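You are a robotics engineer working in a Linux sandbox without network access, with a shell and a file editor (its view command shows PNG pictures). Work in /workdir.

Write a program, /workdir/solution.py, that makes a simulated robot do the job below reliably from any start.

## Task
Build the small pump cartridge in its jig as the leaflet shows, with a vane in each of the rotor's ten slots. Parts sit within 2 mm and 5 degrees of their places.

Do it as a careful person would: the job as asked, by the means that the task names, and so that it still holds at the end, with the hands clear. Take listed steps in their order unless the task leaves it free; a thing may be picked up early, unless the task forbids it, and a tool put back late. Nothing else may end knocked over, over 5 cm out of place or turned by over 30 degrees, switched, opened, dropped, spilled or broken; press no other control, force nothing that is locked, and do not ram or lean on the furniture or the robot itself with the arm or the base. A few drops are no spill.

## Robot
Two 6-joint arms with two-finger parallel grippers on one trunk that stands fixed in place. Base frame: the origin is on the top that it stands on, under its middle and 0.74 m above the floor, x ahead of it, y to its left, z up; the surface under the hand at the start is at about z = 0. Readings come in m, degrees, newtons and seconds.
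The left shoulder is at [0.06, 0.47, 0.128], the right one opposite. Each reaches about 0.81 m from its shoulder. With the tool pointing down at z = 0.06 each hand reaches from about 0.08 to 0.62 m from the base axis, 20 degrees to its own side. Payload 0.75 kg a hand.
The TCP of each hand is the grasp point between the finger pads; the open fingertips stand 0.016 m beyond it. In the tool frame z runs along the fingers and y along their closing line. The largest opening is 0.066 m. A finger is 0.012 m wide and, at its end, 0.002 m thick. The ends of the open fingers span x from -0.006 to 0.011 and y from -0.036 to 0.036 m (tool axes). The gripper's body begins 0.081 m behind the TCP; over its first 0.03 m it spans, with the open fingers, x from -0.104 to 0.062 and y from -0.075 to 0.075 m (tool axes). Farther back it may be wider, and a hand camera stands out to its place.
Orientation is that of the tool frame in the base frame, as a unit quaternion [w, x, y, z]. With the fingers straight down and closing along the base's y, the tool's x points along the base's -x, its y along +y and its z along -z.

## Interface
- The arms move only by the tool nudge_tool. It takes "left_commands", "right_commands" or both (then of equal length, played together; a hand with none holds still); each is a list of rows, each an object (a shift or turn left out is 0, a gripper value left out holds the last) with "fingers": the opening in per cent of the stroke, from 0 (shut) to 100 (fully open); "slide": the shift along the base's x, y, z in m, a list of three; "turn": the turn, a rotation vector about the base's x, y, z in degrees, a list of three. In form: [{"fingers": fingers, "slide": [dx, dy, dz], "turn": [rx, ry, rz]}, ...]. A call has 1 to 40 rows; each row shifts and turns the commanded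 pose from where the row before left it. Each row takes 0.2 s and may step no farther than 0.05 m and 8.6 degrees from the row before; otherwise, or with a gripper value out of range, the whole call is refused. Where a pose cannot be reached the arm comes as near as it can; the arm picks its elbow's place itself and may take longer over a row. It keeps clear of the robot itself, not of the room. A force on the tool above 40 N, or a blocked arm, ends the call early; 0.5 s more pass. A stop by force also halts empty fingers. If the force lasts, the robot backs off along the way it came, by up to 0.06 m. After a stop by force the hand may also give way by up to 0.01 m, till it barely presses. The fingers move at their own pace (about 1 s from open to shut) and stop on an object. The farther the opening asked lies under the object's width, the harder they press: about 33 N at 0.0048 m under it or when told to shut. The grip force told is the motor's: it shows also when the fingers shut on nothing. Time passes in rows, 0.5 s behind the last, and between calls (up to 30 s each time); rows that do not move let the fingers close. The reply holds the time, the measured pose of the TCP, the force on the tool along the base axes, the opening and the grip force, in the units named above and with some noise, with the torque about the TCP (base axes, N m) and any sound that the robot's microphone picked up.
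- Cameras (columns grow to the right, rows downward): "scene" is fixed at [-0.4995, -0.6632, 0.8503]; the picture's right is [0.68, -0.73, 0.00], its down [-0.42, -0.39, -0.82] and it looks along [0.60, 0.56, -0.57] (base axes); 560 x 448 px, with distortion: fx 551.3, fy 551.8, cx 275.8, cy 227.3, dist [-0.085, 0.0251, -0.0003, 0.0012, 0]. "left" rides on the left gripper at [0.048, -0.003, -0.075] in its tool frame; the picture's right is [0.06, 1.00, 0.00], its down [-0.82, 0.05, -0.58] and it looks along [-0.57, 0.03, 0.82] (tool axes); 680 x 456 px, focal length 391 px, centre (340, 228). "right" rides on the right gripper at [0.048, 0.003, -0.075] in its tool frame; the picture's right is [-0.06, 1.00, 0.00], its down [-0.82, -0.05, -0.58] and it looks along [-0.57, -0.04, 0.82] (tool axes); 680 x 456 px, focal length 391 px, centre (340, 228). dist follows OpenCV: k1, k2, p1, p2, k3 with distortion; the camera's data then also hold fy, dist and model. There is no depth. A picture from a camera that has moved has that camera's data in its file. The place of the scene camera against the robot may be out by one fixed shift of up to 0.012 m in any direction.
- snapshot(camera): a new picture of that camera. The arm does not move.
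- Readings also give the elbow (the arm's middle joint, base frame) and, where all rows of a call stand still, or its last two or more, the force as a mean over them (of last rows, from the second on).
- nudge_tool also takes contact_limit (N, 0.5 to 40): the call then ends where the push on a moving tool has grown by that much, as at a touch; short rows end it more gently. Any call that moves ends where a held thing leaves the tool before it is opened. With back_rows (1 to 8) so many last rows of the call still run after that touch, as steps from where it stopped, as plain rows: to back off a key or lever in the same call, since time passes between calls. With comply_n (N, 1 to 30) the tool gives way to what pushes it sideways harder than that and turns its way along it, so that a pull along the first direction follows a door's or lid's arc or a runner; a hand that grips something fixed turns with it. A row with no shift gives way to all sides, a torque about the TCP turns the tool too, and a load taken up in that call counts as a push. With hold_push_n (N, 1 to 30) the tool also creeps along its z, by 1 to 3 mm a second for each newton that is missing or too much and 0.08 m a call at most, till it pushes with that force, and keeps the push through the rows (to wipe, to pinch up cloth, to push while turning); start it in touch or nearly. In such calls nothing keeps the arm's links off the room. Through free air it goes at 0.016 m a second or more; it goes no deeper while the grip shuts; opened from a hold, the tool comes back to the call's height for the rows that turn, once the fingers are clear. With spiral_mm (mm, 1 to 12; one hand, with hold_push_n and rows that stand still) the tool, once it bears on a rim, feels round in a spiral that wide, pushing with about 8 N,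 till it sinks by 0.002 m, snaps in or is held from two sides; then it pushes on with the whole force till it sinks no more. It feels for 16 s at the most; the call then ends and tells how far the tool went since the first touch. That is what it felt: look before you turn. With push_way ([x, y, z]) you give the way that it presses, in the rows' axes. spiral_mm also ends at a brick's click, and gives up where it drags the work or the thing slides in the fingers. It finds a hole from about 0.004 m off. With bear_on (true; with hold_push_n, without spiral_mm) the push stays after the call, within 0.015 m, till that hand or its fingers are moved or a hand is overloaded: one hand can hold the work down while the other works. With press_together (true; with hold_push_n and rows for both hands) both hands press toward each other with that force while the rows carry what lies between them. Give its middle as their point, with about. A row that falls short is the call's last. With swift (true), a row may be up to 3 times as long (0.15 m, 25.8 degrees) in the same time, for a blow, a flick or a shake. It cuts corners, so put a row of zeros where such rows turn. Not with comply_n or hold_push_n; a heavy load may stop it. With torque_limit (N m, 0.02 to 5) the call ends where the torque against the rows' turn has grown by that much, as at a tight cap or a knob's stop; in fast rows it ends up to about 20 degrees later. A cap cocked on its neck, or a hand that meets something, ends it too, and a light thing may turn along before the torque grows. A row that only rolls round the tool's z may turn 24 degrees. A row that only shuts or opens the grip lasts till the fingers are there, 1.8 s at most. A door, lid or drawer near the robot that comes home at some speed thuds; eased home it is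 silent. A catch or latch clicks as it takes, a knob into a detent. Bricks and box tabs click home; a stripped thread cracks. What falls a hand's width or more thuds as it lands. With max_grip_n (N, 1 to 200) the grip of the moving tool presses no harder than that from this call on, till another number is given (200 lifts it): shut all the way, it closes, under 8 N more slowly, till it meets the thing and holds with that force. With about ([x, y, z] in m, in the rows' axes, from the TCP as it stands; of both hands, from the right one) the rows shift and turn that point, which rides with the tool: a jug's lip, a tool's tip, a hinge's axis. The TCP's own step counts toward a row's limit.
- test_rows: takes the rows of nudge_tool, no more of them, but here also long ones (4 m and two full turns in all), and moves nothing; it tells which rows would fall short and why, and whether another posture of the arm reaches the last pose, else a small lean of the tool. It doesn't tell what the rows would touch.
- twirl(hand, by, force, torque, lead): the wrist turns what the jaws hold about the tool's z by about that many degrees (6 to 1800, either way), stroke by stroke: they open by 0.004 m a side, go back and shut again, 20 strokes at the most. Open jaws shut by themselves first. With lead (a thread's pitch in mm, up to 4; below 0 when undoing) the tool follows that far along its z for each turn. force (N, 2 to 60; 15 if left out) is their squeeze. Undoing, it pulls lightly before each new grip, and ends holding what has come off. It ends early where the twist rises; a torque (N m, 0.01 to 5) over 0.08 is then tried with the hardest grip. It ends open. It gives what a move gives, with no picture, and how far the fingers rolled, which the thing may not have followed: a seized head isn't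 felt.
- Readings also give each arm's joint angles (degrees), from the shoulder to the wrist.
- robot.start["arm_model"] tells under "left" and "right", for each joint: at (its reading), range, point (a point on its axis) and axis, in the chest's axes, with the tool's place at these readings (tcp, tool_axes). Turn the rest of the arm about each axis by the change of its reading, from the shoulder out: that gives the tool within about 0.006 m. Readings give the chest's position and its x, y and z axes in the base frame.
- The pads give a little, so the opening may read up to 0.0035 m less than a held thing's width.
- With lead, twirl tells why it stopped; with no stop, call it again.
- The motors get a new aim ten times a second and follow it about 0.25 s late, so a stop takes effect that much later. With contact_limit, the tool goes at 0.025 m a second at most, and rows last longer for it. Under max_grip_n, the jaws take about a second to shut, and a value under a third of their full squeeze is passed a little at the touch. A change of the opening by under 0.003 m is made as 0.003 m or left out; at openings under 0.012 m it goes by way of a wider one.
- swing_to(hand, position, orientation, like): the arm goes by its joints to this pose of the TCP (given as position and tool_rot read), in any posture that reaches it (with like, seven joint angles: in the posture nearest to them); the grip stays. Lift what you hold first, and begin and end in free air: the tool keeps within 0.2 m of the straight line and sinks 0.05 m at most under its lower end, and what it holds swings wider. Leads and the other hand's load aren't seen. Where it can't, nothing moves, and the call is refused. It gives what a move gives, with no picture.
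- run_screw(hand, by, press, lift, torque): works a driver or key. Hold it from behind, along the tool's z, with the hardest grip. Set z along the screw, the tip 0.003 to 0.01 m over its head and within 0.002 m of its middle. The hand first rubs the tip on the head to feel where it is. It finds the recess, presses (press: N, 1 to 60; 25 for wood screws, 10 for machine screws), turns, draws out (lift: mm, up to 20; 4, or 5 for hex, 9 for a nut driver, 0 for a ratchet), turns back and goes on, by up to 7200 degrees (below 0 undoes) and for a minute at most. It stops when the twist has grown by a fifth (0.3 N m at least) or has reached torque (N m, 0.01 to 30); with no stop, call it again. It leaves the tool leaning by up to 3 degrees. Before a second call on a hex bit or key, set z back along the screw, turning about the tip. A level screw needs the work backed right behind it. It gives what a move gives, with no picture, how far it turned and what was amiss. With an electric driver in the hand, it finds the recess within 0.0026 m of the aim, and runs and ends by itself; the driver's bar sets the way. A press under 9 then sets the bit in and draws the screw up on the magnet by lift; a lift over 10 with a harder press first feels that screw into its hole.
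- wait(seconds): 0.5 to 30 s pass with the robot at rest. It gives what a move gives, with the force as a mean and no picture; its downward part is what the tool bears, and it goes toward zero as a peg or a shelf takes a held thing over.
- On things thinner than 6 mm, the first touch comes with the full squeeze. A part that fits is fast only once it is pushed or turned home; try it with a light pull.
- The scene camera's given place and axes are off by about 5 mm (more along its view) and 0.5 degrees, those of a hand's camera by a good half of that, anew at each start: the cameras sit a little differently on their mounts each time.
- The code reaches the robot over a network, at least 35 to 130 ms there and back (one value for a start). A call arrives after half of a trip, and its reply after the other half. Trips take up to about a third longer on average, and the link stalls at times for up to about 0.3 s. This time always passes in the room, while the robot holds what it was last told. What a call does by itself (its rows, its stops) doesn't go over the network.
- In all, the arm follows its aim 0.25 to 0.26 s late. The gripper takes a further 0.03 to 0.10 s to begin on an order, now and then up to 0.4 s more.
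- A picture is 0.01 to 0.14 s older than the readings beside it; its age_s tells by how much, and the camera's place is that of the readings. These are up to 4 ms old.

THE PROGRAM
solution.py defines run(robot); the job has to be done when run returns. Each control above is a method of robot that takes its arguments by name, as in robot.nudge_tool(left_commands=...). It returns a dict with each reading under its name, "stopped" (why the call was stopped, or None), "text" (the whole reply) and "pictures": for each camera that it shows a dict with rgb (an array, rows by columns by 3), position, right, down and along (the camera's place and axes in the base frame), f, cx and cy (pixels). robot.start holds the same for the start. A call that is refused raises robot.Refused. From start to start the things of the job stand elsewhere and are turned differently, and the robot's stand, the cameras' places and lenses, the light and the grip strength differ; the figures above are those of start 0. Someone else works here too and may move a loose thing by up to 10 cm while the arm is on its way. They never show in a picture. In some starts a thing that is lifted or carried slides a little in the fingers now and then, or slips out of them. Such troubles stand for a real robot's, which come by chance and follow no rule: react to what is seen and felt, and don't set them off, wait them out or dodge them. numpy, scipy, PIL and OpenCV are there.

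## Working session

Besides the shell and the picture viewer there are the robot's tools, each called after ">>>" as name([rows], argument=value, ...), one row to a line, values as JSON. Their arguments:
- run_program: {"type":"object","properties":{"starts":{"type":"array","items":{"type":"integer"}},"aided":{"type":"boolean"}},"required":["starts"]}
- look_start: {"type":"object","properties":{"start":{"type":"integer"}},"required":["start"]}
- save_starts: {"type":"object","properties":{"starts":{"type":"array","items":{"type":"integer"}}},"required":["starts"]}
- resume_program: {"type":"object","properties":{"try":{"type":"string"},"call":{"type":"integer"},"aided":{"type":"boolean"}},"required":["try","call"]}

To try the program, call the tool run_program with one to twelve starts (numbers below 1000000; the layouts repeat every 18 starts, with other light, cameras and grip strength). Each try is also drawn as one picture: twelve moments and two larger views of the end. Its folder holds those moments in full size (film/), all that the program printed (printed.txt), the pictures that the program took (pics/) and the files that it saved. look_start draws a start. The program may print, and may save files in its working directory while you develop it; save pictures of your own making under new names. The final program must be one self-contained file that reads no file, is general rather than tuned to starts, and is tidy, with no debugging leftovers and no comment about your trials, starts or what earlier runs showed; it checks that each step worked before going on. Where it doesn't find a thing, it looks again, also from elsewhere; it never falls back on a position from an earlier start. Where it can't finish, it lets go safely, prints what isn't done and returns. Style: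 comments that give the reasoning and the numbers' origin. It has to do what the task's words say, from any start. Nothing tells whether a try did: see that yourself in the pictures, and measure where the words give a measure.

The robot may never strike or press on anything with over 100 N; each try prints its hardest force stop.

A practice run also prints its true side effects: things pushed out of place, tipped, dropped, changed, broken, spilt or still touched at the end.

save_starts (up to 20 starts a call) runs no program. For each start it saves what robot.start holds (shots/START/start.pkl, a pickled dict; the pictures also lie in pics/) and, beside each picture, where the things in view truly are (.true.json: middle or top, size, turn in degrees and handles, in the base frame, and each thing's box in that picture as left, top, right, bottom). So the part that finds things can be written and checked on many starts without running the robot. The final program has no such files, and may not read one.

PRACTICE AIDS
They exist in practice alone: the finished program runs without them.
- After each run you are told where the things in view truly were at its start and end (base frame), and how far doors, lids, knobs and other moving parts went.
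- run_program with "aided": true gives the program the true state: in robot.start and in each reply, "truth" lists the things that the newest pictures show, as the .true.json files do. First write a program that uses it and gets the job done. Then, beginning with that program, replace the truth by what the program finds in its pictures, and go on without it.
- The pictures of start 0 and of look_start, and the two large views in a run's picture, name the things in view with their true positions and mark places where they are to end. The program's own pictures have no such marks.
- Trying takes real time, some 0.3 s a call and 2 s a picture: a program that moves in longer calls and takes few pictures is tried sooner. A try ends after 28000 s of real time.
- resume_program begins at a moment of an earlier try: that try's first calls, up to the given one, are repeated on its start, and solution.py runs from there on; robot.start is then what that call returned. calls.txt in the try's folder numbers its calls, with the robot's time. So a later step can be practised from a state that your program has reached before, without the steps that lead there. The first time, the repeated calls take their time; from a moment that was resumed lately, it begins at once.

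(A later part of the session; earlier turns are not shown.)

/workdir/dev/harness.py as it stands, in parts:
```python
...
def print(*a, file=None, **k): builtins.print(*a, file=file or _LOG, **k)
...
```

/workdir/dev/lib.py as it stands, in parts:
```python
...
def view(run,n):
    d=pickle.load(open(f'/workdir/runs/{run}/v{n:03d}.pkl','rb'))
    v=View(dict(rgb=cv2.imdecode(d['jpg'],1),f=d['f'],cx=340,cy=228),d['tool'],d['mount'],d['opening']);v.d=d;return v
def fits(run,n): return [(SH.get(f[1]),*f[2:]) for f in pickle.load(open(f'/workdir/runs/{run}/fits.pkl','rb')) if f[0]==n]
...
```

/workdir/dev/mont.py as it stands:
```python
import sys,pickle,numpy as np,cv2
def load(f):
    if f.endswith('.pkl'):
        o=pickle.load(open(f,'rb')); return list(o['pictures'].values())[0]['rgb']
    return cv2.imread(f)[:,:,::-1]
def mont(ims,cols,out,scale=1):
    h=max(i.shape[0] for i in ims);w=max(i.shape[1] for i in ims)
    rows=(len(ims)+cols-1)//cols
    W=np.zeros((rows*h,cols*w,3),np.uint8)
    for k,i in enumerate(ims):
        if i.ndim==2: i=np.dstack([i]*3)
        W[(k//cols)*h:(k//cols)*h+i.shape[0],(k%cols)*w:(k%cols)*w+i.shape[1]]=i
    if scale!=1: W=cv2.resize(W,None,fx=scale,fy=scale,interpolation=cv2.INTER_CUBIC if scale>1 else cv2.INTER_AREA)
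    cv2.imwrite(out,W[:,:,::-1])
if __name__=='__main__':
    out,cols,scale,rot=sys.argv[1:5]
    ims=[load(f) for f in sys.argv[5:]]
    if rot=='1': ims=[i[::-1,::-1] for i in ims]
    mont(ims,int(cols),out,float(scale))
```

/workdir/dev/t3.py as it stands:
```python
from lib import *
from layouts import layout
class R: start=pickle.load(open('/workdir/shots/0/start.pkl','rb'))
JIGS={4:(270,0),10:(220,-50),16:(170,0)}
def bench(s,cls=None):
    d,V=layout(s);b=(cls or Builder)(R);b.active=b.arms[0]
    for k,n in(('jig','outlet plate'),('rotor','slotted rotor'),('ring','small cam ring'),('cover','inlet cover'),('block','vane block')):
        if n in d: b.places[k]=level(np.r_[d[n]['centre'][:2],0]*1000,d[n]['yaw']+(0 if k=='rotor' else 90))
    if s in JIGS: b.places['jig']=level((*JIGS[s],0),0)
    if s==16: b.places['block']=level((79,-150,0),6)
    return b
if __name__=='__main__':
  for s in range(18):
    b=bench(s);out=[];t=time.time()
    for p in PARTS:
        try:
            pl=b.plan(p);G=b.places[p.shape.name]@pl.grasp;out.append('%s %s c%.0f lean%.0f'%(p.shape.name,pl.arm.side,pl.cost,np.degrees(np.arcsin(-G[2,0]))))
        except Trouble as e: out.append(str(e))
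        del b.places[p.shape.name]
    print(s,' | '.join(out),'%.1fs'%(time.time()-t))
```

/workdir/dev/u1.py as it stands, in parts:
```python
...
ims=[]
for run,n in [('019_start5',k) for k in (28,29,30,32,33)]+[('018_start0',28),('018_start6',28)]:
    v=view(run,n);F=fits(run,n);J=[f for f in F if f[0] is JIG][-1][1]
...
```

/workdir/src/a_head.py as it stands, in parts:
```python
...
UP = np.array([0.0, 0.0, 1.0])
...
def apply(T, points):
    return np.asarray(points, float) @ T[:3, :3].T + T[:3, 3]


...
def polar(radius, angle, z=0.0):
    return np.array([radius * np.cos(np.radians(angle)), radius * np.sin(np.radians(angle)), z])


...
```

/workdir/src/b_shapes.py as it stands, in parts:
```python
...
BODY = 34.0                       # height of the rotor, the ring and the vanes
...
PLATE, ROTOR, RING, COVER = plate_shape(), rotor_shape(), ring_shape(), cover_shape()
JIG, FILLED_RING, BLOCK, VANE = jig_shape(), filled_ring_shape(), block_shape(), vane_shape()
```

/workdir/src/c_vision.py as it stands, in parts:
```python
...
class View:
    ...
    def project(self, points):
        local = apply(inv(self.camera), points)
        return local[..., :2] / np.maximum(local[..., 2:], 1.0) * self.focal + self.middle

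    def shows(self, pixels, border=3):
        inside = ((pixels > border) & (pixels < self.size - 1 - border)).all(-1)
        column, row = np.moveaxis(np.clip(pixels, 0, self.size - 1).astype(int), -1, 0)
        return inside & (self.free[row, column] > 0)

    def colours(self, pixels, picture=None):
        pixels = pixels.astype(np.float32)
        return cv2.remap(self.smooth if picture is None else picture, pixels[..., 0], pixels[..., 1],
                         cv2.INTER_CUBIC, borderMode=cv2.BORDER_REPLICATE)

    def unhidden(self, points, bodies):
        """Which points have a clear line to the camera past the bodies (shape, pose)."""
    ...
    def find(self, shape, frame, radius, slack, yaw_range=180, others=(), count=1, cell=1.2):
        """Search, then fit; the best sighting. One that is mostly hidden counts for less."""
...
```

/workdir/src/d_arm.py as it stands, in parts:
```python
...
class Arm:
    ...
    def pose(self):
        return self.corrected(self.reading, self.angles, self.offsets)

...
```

View /workdir/pics/m1.png

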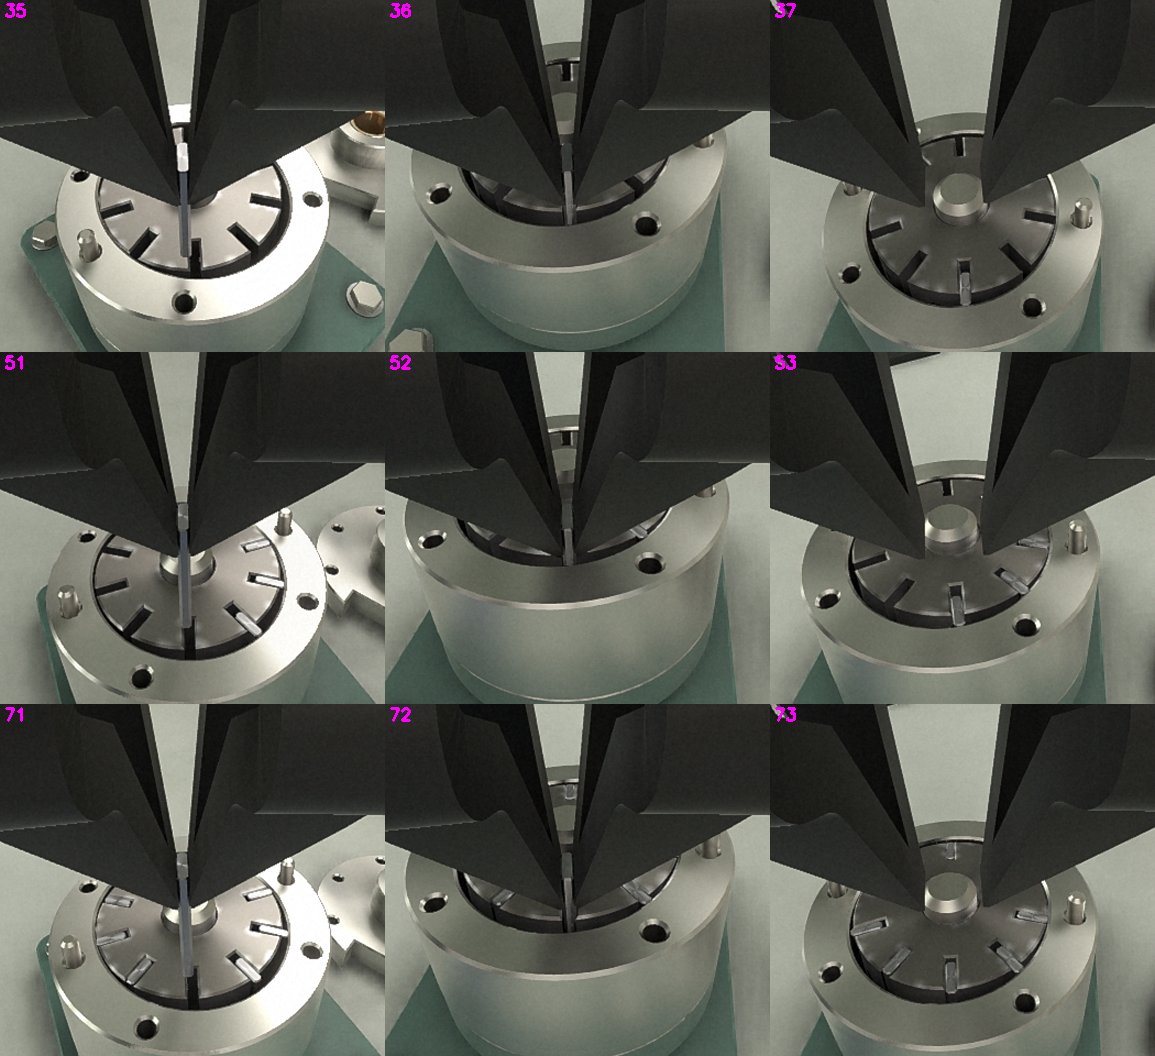

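```bash
cd /workdir; cat > dev/vs.py <<'EOF'
import sys,re,numpy as np
def nums(l): return [float(x) for x in re.findall(r'-?\d+\.?\d*(?:e-?\d+)?',l)]
for run in sys.argv[1:]:
    L=open(f'/workdir/runs/{run}/log.txt').read().split('\nVANE')[1:]
    for b in L:
        ls=b.split('\n');o=ls[0][:26]
        ac=None;n=0
        for l in ls:
            if l.startswith('STATE'): break
            if l.startswith('held'): h=nums(l);o+=' held x%.1f z%.1f p%.1f'%(h[1],h[3],h[5])
            if l.startswith('slot'): ac=np.array(nums(l)[-2:]);al=np.array([ac[1],-ac[0]]);n=0
            if l.startswith('  entry'): e=np.array(nums(l)[:2]);o+=' | entry t%.1f r%.1f'%(e@ac,e@al)
            if l.startswith('  feel'):
                f=nums(l);n+=1;e=np.array(f[2:4])
                if n==1 or f[4]<-3.5: o+=' f%d t%.1f r%.1f z%.1f'%(n,e@ac,e@al,f[4])
        print(o)
EOF
python3 dev/vs.py 020_start0 020_start6; grep -h 'find rotor\|fit jig' runs/020_start6/log.txt | awk '{print $3,$(NF-1)}' | tr '\n' ' '
```

```text
 5 cost 27 side 0 lean -15 held x0.5 z0.5 p-1.5 | entry t-0.5 r0.7 f1 t-0.3 r0.9 z-9.2
 9 cost 15 side 180 lean - held x-2.2 z0.4 p3.0 | entry t-0.3 r0.5 f1 t0.4 r-0.7 z-6.0
 4 cost 15 side 180 lean - held x0.8 z-0.4 p-1.9 | entry t-0.2 r0.0 f1 t0.2 r0.1 z-6.8
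 8 cost 15 side 180 lean - held x0.4 z0.4 p-2.1 | entry t0.1 r0.2 f1 t-0.3 r1.2 z-8.4
 3 cost 15 side 180 lean - held x0.5 z-0.1 p-0.4 | entry t0.4 r-1.1 f1 t-1.2 r-1.8 z-0.6 f9 t1.2 r3.1 z-5.5
 7 cost 14 side 180 lean - held x0.1 z0.7 p-2.3 | entry t-0.2 r0.1 f1 t-1.1 r-0.7 z-0.7 f7 t1.6 r2.4 z-6.3
 2 cost 15 side 180 lean - held x0.7 z0.5 p-2.0 | entry t-0.1 r-0.1 f1 t0.3 r-0.0 z-7.8
 6 cost 16 side 180 lean - held x0.1 z0.3 p-1.6 | entry t-0.5 r0.1 f1 t-0.1 r-0.1 z-7.7
 1 cost 16 side 180 lean - held x0.3 z0.8 p-1.6 | entry t0.4 r-0.2 f1 t0.2 r0.2 z-7.7
 0 cost 17 side 180 lean - held x0.5 z0.7 p-2.2 | entry t-0.8 r0.4 f1 t-0.1 r-0.4 z-7.2
 9 cost 28 side 180 lean - held x0.0 z0.5 p-1.1 | entry t0.1 r1.4 f1 t0.4 r1.2 z-4.2
 4 cost 17 side 180 lean - held x1.2 z0.5 p-3.0 | entry t0.2 r0.1 f1 t-0.1 r-1.0 z-7.3
 3 cost 14 side 180 lean - held x1.0 z0.4 p-2.3 | entry t-0.9 r0.1 f1 t-0.4 r0.5 z-5.8
 8 cost 13 side 180 lean - held x0.5 z0.3 p-2.4 | entry t-0.3 r-0.1 f1 t0.4 r0.6 z-7.4
 2 cost 15 side 180 lean - held x0.7 z0.6 p-1.3 | entry t0.3 r0.7 f1 t-0.4 r0.9 z-5.8
 7 cost 15 side 180 lean - held x0.5 z0.3 p-2.0 | entry t0.2 r-0.2 f1 t0.2 r0.9 z-7.8
 1 cost 15 side 180 lean - held x0.4 z0.5 p-0.7 | entry t-0.0 r-0.2 f1 t-1.2 r-2.4 z-1.2 f9 t1.3 r2.6 z-9.9
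 6 cost 15 side 180 lean - held x0.1 z0.3 p-1.7 | entry t1.0 r0.0 f1 t0.1 r1.3 z-6.5
 5 cost 15 side 180 lean - held x0.3 z0.4 p-0.5 | entry t-0.8 r0.2 f1 t0.3 r1.3 z-7.6
 0 cost 20 side 180 lean - held x0.5 z0.3 p-1.6 | entry t0.0 r-0.1 f1 t-0.1 r0.3 z-8.7
rotor 0.76 rotor 0.71 jig 0.88 jig 0.89 rotor 0.77 jig 0.81 jig 0.79 jig 0.76 jig 0.53 rotor 0.85 jig 0.66 rotor 0.72 jig 0.62 rotor 0.64 jig 0.62 rotor 0.71 jig 0.58 rotor 0.66 jig 0.59 rotor 0.71 jig 0.61 rotor 0.67 jig 0.65 rotor 0.71 jig 0.59 rotor 0.66 jig 0.61 rotor 0.71 jig 0.60 rotor 0.63 jig 0.60 rotor 0.72 jig 0.60 rotor 0.60 jig 0.61 rotor 0.72 jig 0.59 rotor 0.62 jig 0.64 rotor 0.68 jig 0.60 rotor 0.65 jig 0.64 rotor 0.69 jig 0.61 rotor 0.61 jig 0.61 rotor 0.71 jig 0.60 rotor 0.54 jig 0.63 jig 0.39 
```

```bash
cd /workdir; cat dev/t5.py; cat dev/layouts.py | head -40; ls shots | head -50
```

```text
from t3 import *
for s in range(18):
    b=bench(s,Assembler);t=time.time()
    for k in('rotor','ring'): del b.places[k]
    b.active=b.arms[1]
    try:
        st=b.choose_station();slots={l:b.slot_cost(st.arm,st.bearing,st.way*36,l) for l in LEANS}
        print(s,PT(b.places['jig']) if 0 else b.places['jig'][:2,3],b.places['block'][:2,3],[('%d:%.0f'%min(((l,b.pocket_cost(st.arm,n,l)[0]+slots[l]) for l in LEANS),key=lambda p:p[1])) for n in range(10)],'%.1fs'%(time.time()-t))
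    except Trouble as e: print(s,e)
import json,glob
def layout(s):
    d={};V=[]
    for f in sorted(glob.glob(f'/workdir/shots/{s}/**/*.true.json',recursive=True)):
        for t in json.load(open(f))['things']:
            if t['name']=='small vane':
                if t['centre'] not in [v['centre'] for v in V]: V.append(t)
            else: d[t['name']]=t
    return d,V
if __name__=='__main__':
    for s in range(18):
        d,V=layout(s)
        print(s,' | '.join(f"{k.split()[-1]} {int(1000*v['centre'][0])},{int(1000*v['centre'][1])} {v.get('yaw'):.0f}" for k,v in sorted(d.items())),len(V))
0
1
10
11
12
13
14
15
16
17
2
3
4
5
6
7
8
9
```

```bash
cd /workdir/dev; cat t3.py; timeout 550 python3 t5.py
```

```text
from lib import *
from layouts import layout
class R: start=pickle.load(open('/workdir/shots/0/start.pkl','rb'))
JIGS={4:(270,0),10:(220,-50),16:(170,0)}
def bench(s,cls=None):
    d,V=layout(s);b=(cls or Builder)(R);b.active=b.arms[0]
    for k,n in(('jig','outlet plate'),('rotor','slotted rotor'),('ring','small cam ring'),('cover','inlet cover'),('block','vane block')):
        if n in d: b.places[k]=level(np.r_[d[n]['centre'][:2],0]*1000,d[n]['yaw']+(0 if k=='rotor' else 90))
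    if s in JIGS: b.places['jig']=level((*JIGS[s],0),0)
    if s==16: b.places['block']=level((79,-150,0),6)
    return b
if __name__=='__main__':
  for s in range(18):
    b=bench(s);out=[];t=time.time()
    for p in PARTS:
        try:
            pl=b.plan(p);G=b.places[p.shape.name]@pl.grasp;out.append('%s %s c%.0f lean%.0f'%(p.shape.name,pl.arm.side,pl.cost,np.degrees(np.arcsin(-G[2,0]))))
        except Trouble as e: out.append(str(e))
        del b.places[p.shape.name]
    print(s,' | '.join(out),'%.1fs'%(time.time()-t))
STATION 23.758965120529478 right -110 1
0 [270.  50.] [ 193. -118.] ['-8:23', '0:24', '-22:25', '-22:25', '-22:25', '-15:21', '-8:22', '0:24', '0:24', '-22:25'] 2.5s
STATION 32.34729884396439 right -110 1
1 [270.  50.] [129. -11.] ['-28:31', '-34:30', '-34:32', '-34:39', '-28:51', '-22:25', '-22:25', '-22:27', '-22:30', '-22:34'] 2.2s
STATION 25.45976199099683 left -80 -1
2 [270. 150.] [308. -15.] ['-22:41', '-8:24', '-15:23', '-15:22', '-15:23', '-28:38', '-22:21', '-22:20', '-22:21', '-22:21'] 2.6s
STATION 30.342493522900146 left 90 1
3 [220. 150.] [142.  -4.] ['-34:33', '-34:33', '-34:33', '-34:34', '-34:34', '-22:26', '-22:27', '-22:27', '-22:28', '-22:28'] 2.3s
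STATION 22.886745405916482 right -90 -1
4 [270.   0.] [ 198. -204.] ['-22:22', '-15:23', '-8:23', '0:24', '-22:26', '-22:22', '-22:22', '-15:22', '-8:22', '0:23'] 2.2s
STATION 29.95007438756702 right -100 1
5 [270. 150.] [245. -80.] ['-34:29', '-34:29', '-34:29', '-34:29', '-34:30', '-34:27', '-34:29', '-34:29', '-34:30', '-34:39'] 2.6s
STATION 25.307394904187653 right -110 1
6 [270.  50.] [ 148. -114.] ['-28:29', '-22:25', '-22:25', '-22:25', '-22:24', '-22:26', '-22:25', '-22:25', '-22:25', '-22:24'] 1.9s
STATION 34.55362733355067 right -100 1
7 [270. 150.] [140.  39.] ['-34:36', '-34:34', '-34:33', '-34:31', '-34:31', '-34:30', '-34:30', '-34:29', '-34:29', '-34:62'] 2.4s
STATION 25.10239472829002 right -110 1
8 [270.  50.] [ 160. -137.] ['-22:26', '-22:25', '-22:25', '-22:25', '-22:25', '-22:26', '-22:25', '-22:25', '-22:25', '-22:24'] 2.0s
STATION 28.98082519269071 right -100 1
9 [270. 150.] [257. -91.] ['-34:29', '-34:29', '-34:29', '-34:29', '-34:29', '-34:27', '-34:27', '-34:29', '-34:30', '-34:33'] 2.7s
STATION 27.046619453083537 right -110 1
10 [220. -50.] [ 108. -229.] ['-22:28', '-22:28', '-22:27', '-22:27', '-22:26', '-22:28', '-22:27', '-22:27', '-22:26', '-22:26'] 1.9s
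STATION 75.75658550444868 left 120 1
11 [270. 150.] [235. -15.] ['0:52', '-15:29', '-22:27', '-22:27', '0:25', '-22:inf', '0:25', '0:24', '-8:24', '-8:24'] 2.4s
STATION 29.366846307248533 right -100 1
12 [270. 150.] [242. -86.] ['-34:30', '-34:30', '-34:29', '-34:29', '-34:29', '-34:30', '-34:30', '-34:29', '-34:29', '-34:29'] 2.6s
STATION 21.400269120726048 right -110 1
13 [270.  50.] [ 260. -174.] ['-22:22', '-22:22', '-15:22', '-15:22', '-8:23', '-22:21', '-22:21', '-22:21', '-22:21', '-22:21'] 2.1s
STATION 26.62370984213802 right -90 1
14 [220. 100.] [ 231. -116.] ['-22:27', '-22:27', '-22:27', '-22:27', '-22:26', '-15:27', '-15:27', '-15:26', '-15:26', '-22:26'] 2.4s
STATION 19.936897777795785 right -110 1
15 [270.  50.] [ 353. -126.] ['-22:19', '-22:19', '-22:19', '-22:19', '-22:19', '-22:26', '-22:21', '-22:19', '-22:19', '-22:19'] 2.1s
STATION 39.25926520536887 right -90 1
16 [170.   0.] [  79. -150.] ['-28:34', '-34:34', '-34:39', '-34:47', '-34:54', '-22:33', '-22:32', '-28:33', '-34:34', '-22:52'] 1.7s
STATION 23.475439169739033 right -110 1
17 [270.  50.] [ 205. -136.] ['-8:23', '0:24', '0:24', '-22:25', '-22:25', '-22:21', '-15:21', '-8:22', '0:24', '0:24'] 2.8s
```

```bash
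cd /workdir; grep -h -A3 'SEATED' runs/018*/log.txt runs/019*/log.txt runs/020*/log.txt | grep -v 'PLAN\|^--\|find cover\|STATION' | cut -c1-90; grep -h -B1 'at grasp' runs/018*/log.txt runs/019*/log.txt runs/020*/log.txt | grep 'find' | awk '{print $3,$(NF-1),$NF}' | tr '\n' ';'; grep -h -B1 'released' runs/018*/log.txt runs/019*/log.txt runs/020*/log.txt | cut -c1-70 | grep -v '^--'
```

```text
SEATED rotor (-0.3 -0.3 32.4 y54.0 t0.3) 0.7584639541426302
 v22 find ring (132.0 121.5 0.1 y44.4 t0.5) sc 0.73 n301
 v23 find ring (132.6 121.8 0.4 y45.5 t0.5) sc 0.77 n146
SEATED ring (0.6 0.1 31.8 y3.0 t1.4) 0.5107394830746665
SEATED cover (-0.5 -0.2 65.3 y2.6 t0.4) 0.7382953732366436
time 280.1 13.783734076
SEATED rotor (-0.0 -0.3 32.0 y-17.5 t0.4) 0.758952433073834
 v22 find ring (260.7 319.5 1.6 y21.0 t0.5) sc 0.74 n307
 v23 find ring (260.8 319.3 1.4 y20.4 t0.1) sc 0.75 n208
SEATED ring (0.0 1.0 31.7 y0.1 t0.4) 0.6291639359258829
SEATED cover (-0.2 1.2 66.0 y-179.6 t0.8) 0.7584555413985243
time 295.4 11.796860458
SEATED rotor (-0.9 0.0 34.4 y34.7 t2.6) 0.21548529493708726
 v21 fit jig (279.4 51.3 2.0 y-0.0 t0.4) sc 0.47 n537
 v21 find jig (278.8 51.4 2.4 y0.0 t1.4) sc 0.47 n540
 v22 find ring (132.6 121.6 -0.4 y44.4 t0.5) sc 0.74 n304
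SEATED ring (1.5 -0.3 30.5 y-0.7 t2.7) 0.5899324142218875
 v28 fit jig (281.4 51.4 0.9 y-1.1 t0.9) sc 0.56 n353
 v28 find rotor (279.4 51.8 33.2 y45.7 t0.9) sc 0.13 n289
SEATED rotor (1.2 -0.6 32.6 y17.7 t1.2) 0.7238166926308223
 v21 fit jig (275.9 153.2 2.2 y0.2 t0.6) sc 0.72 n538
 v22 find ring (305.3 463.8 -0.4 y26.6 t0.5) sc 0.62 n304
SEATED ring (0.1 -0.6 32.2 y-0.9 t1.7) 0.5075676137344863
 v28 fit jig (276.0 153.4 0.8 y-0.6 t0.3) sc 0.49 n337
 v28 find jig (276.0 153.4 0.8 y-0.6 t0.3) sc 0.50 n337
 v28 find rotor (276.0 152.9 33.3 y16.7 t0.6) sc 0.81 n284
SEATED rotor (-0.3 -0.4 32.4 y53.9 t0.4) 0.7832497592392664
 v21 fit jig (279.4 50.7 2.6 y0.0 t0.8) sc 0.77 n535
 v22 find ring (131.7 120.6 0.4 y44.3 t0.4) sc 0.73 n302
SEATED ring (0.8 -0.1 33.4 y-0.4 t1.5) 0.5522615978327304
 v28 fit jig (281.3 50.0 2.1 y-0.6 t1.3) sc 0.56 n355
 v28 find rotor (280.3 50.2 34.3 y53.5 t1.3) sc 0.86 n259
SEATED cover (-0.3 -0.5 64.8 y-0.1 t0.3) 0.7189479411582592
 v80 fit jig (280.0 50.7 1.4 y-0.3 t0.3) sc 0.64 n354
time 896.4 27.035959094
SEATED rotor (0.3 -1.3 32.4 y17.9 t1.1) 0.7023190305576151
 v15 fit jig (277.4 151.7 3.2 y0.1 t0.5) sc 0.69 n537
 v16 find ring (307.4 463.8 1.6 y27.0 t0.4) sc 0.64 n303
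SEATED ring (1.0 -4.3 34.1 y8.0 t0.7) 0.1522117571331805
 v22 fit jig (277.5 152.4 -6.6 y0.1 t0.9) sc 0.26 n357
 v22 find jig (285.3 158.9 -1.1 y-1.1 t0.3) sc 0.14 n321
 v22 find rotor (277.1 152.7 34.3 y17.7 t0.5) sc 0.69 n259
SEATED rotor (-0.4 0.1 32.2 y-18.4 t0.3) 0.7667424070064955
 v21 fit jig (272.9 48.9 3.2 y0.1 t0.2) sc 0.81 n531
 v22 find ring (260.5 319.4 1.4 y20.8 t0.2) sc 0.74 n308
SEATED ring (0.3 -0.7 31.9 y45.8 t2.1) 0.3811368153118301
 v28 fit jig (273.6 49.4 2.3 y-1.1 t0.8) sc 0.53 n341
 v28 find jig (273.3 49.3 2.2 y-1.0 t0.5) sc 0.55 n335
 v28 find rotor (273.0 48.7 34.6 y-19.7 t0.5) sc 0.85 n259
SEATED cover (-0.6 3.9 60.8 y-134.9 t2.8) 0.22984691402015223
 v80 fit jig (272.7 49.6 -10.1 y-0.5 t1.0) sc 0.39 n373
 v80 find jig (271.4 51.0 -4.6 y1.6 t0.4) sc 0.21 n327
time 889.0 23.741010833
rotor 0.74 n286;ring 0.77 n146;cover 0.67 n250;rotor 0.71 n261;rotor 0.72 n285;ring 0.75 n208;cover 0.67 n252;rotor 0.01 n254;ring 0.76 n144;rotor 0.63 n175;ring 0.68 n203;rotor 0.73 n286;ring 0.75 n146;cover 0.70 n237;rotor 0.64 n184;ring 0.05 n233;rotor 0.71 n286;ring 0.76 n211;  sink 1.7 -2.7 (283.9 49.9 66.6) [ 1.2 -3.8  9.9]
released [ 0.33 -0.21 -1.21  0.08  0.18  0.17]
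  sink -2.6 -7.0 (279.2 11.3 81.6) [ 4.1 -4.7 -1.4]
released [-3.83 -3.86 12.87 -1.38 -0.19 -0.95]
  sink 1.9 -6.1 (278.7 48.3 98.9) [-2.6  3.9 12.4]
released [-0.2  -0.67 -1.03 -0.58  0.03  0.12]
  sink 2.4 -2.8 (270.0 47.2 64.3) [ 1.3 -1.4  8.6]
released [-0.21 -0.02 -1.32 -0.81 -0.08  0.7 ]
  sink 1.0 -4.5 (269.7 88.5 86.9) [-0.1 -2.2  2.7]
released [-0.62 -0.16 15.65 -1.42 -0.56  0.05]
  sink 1.6 -7.1 (274.1 45.5 101.2) [1.2 0.3 9.6]
released [ 0.39  0.68 -1.31 -1.07 -0.18 -0.61]
  sink 27.9 13.9 (278.7 54.1 89.4) [-3.8  9.7 26.1]
released [ 0.17 -0.68 10.5  -0.26 -0.4  -0.8 ]
  sink -0.1 -3.8 (279.7 10.9 85.6) [ 1.3 -2.1 -2.9]
released [-0.86  0.86 13.74 -0.19 -0.43 -0.31]
  sink 1.9 -3.0 (275.6 153.7 65.6) [ 3.2  0.7 10.2]
released [-0.9  -1.28 -0.97 -0.91  0.59  0.13]
  sink -0.4 2.0 (271.4 193.1 82.9) [-0.1  0.4 -3.8]
released [ 0.04  2.85 13.72  0.56  0.2   0.09]
  sink 1.4 -1.4 (282.1 49.8 64.5) [ 1.2 -3.8  8.5]
released [ 0.01 -0.35 -1.62 -0.41  0.38  0.04]
  sink 1.0 -4.5 (279.3 10.7 85.6) [ 4.4 -6.  -2.6]
released [-1.75 -0.   15.15 -0.58 -0.17 -0.22]
  sink 0.9 -1.0 (279.8 45.6 96.9) [ 2.5 -4.5  7.3]
released [-0.18 -1.16 -1.87 -0.36 -0.04  0.03]
  sink 1.3 -1.5 (278.2 152.7 65.1) [ 3.6 -2.9  6.4]
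released [-1.46 -1.98 -1.69 -0.92  0.45  0.1 ]
  sink -0.2 0.3 (276.5 191.8 89.8) [ 1.2 -1.5  4.8]
released [-1.02 -0.09 13.   -0.4   0.63 -0.35]
  sink 1.7 -2.5 (269.5 46.6 64.9) [ 1.6 -3.5  9.4]
released [-0.55 -0.05 -1.38 -0.46  0.18  0.05]
  sink -0.2 2.0 (269.7 88.3 84.2) [ 0.9 -3.3  2.1]
released [-0.19 -0.53 14.69 -1.46 -0.93 -0.3 ]
  sink 0.9 0.0 (268.7 47.2 108.4) [ 1.2 -0.4  3.8]
released [ 0.15  0.47 -4.59 -0.24 -0.23  0.1 ]
```

```bash
cd /workdir; cat > dev/u2.py <<'EOF'
from lib import *
def feats(v,R,others):
    out=[]
    for a in np.arange(10)*36:
        pts=np.array([polar(r,a,BODY) for r in np.arange(25,29.1,0.5)]);side=np.array([polar(r,a+s,BODY) for r in (24,26,28) for s in(-14,14)])
        if not v.unhidden(apply(R,np.vstack([pts])),others).all(): out.append('   -   ');continue
        g=lambda p:v.colours(v.project(apply(R,p))[None])[0].mean(1)
        ok=v.shows(v.project(apply(R,side)))
        out.append('%3.0f/%3.0f'%(np.median(g(pts)),np.median(g(side)[ok]) if ok.any() else 0))
    return ' '.join(out)
for run,ns in [('020_start0',[28,37,41,53,69,73]),('020_start6',[28,37,53,73]),('019_start5',[28,29,32])]:
    for n in ns:
        v=view(run,n);F=fits(run,n)
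        R=[f for f in F if f[0] is ROTOR]
        if R: R=R[-1][1]
        else:
            J=[f for f in F if f[0] is JIG][-1][1];R=v.find(ROTOR,J@pose(UP*32),5,[5,5,5,3,3,10],others=[(RING,J@pose(UP*32))]).pose
        print(run,n,feats(v,R,[(PLATE,R@pose(-UP*32))]))
EOF
cd dev; python3 u2.py
```

```text
020_start0 28  29/ 90  36/ 96  27/ 99   9/ 98  25/ 96  42/120  41/143  33/138  16/106  34/ 92
020_start0 37  18/ 63    -       -     32/ 77  31/ 67 100/ 69  17/ 77  30/ 96    -       -   
020_start0 41    -       -     30/ 72  34/ 71  96/ 67 108/ 90  31/ 90    -       -     22/ 67
020_start0 53  36/ 69  92/ 67 111/ 86 109/101    -       -     14/ 73    -       -     27/ 73
020_start0 69    -       -     86/ 62    -       -     93/ 66  32/ 63  80/ 60  97/ 77 111/ 81
020_start0 73    -     96/ 65    -       -    100/ 72  91/ 67  86/ 66 102/ 81 118/ 86    -   
020_start6 28  19/107  23/ 96  34/100  40/100  29/ 92  12/106  28/101  44/126  43/149  32/137
020_start6 37    -       -     14/ 64    -       -     29/ 80  29/ 71  97/ 70  23/ 70  33/ 97
020_start6 53    -     28/ 78  31/ 74  95/ 69 106/ 85 137/ 96    -       -     16/ 71    -   
020_start6 73 120/104    -       -     87/ 69    -       -     99/ 81  97/ 69  89/ 64  97/ 81
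019_start5 28  27/109  39/110  38/105  28/104  13/116  32/110  36/126  40/142  39/137  22/117
019_start5 29  35/130  51/123  38/125  30/132  70/106  41/109  33/106  35/119  22/118  34/129
019_start5 32  38/168  29/157  19/149  26/158  63/163  29/140  24/119  16/127  29/181  40/199
```

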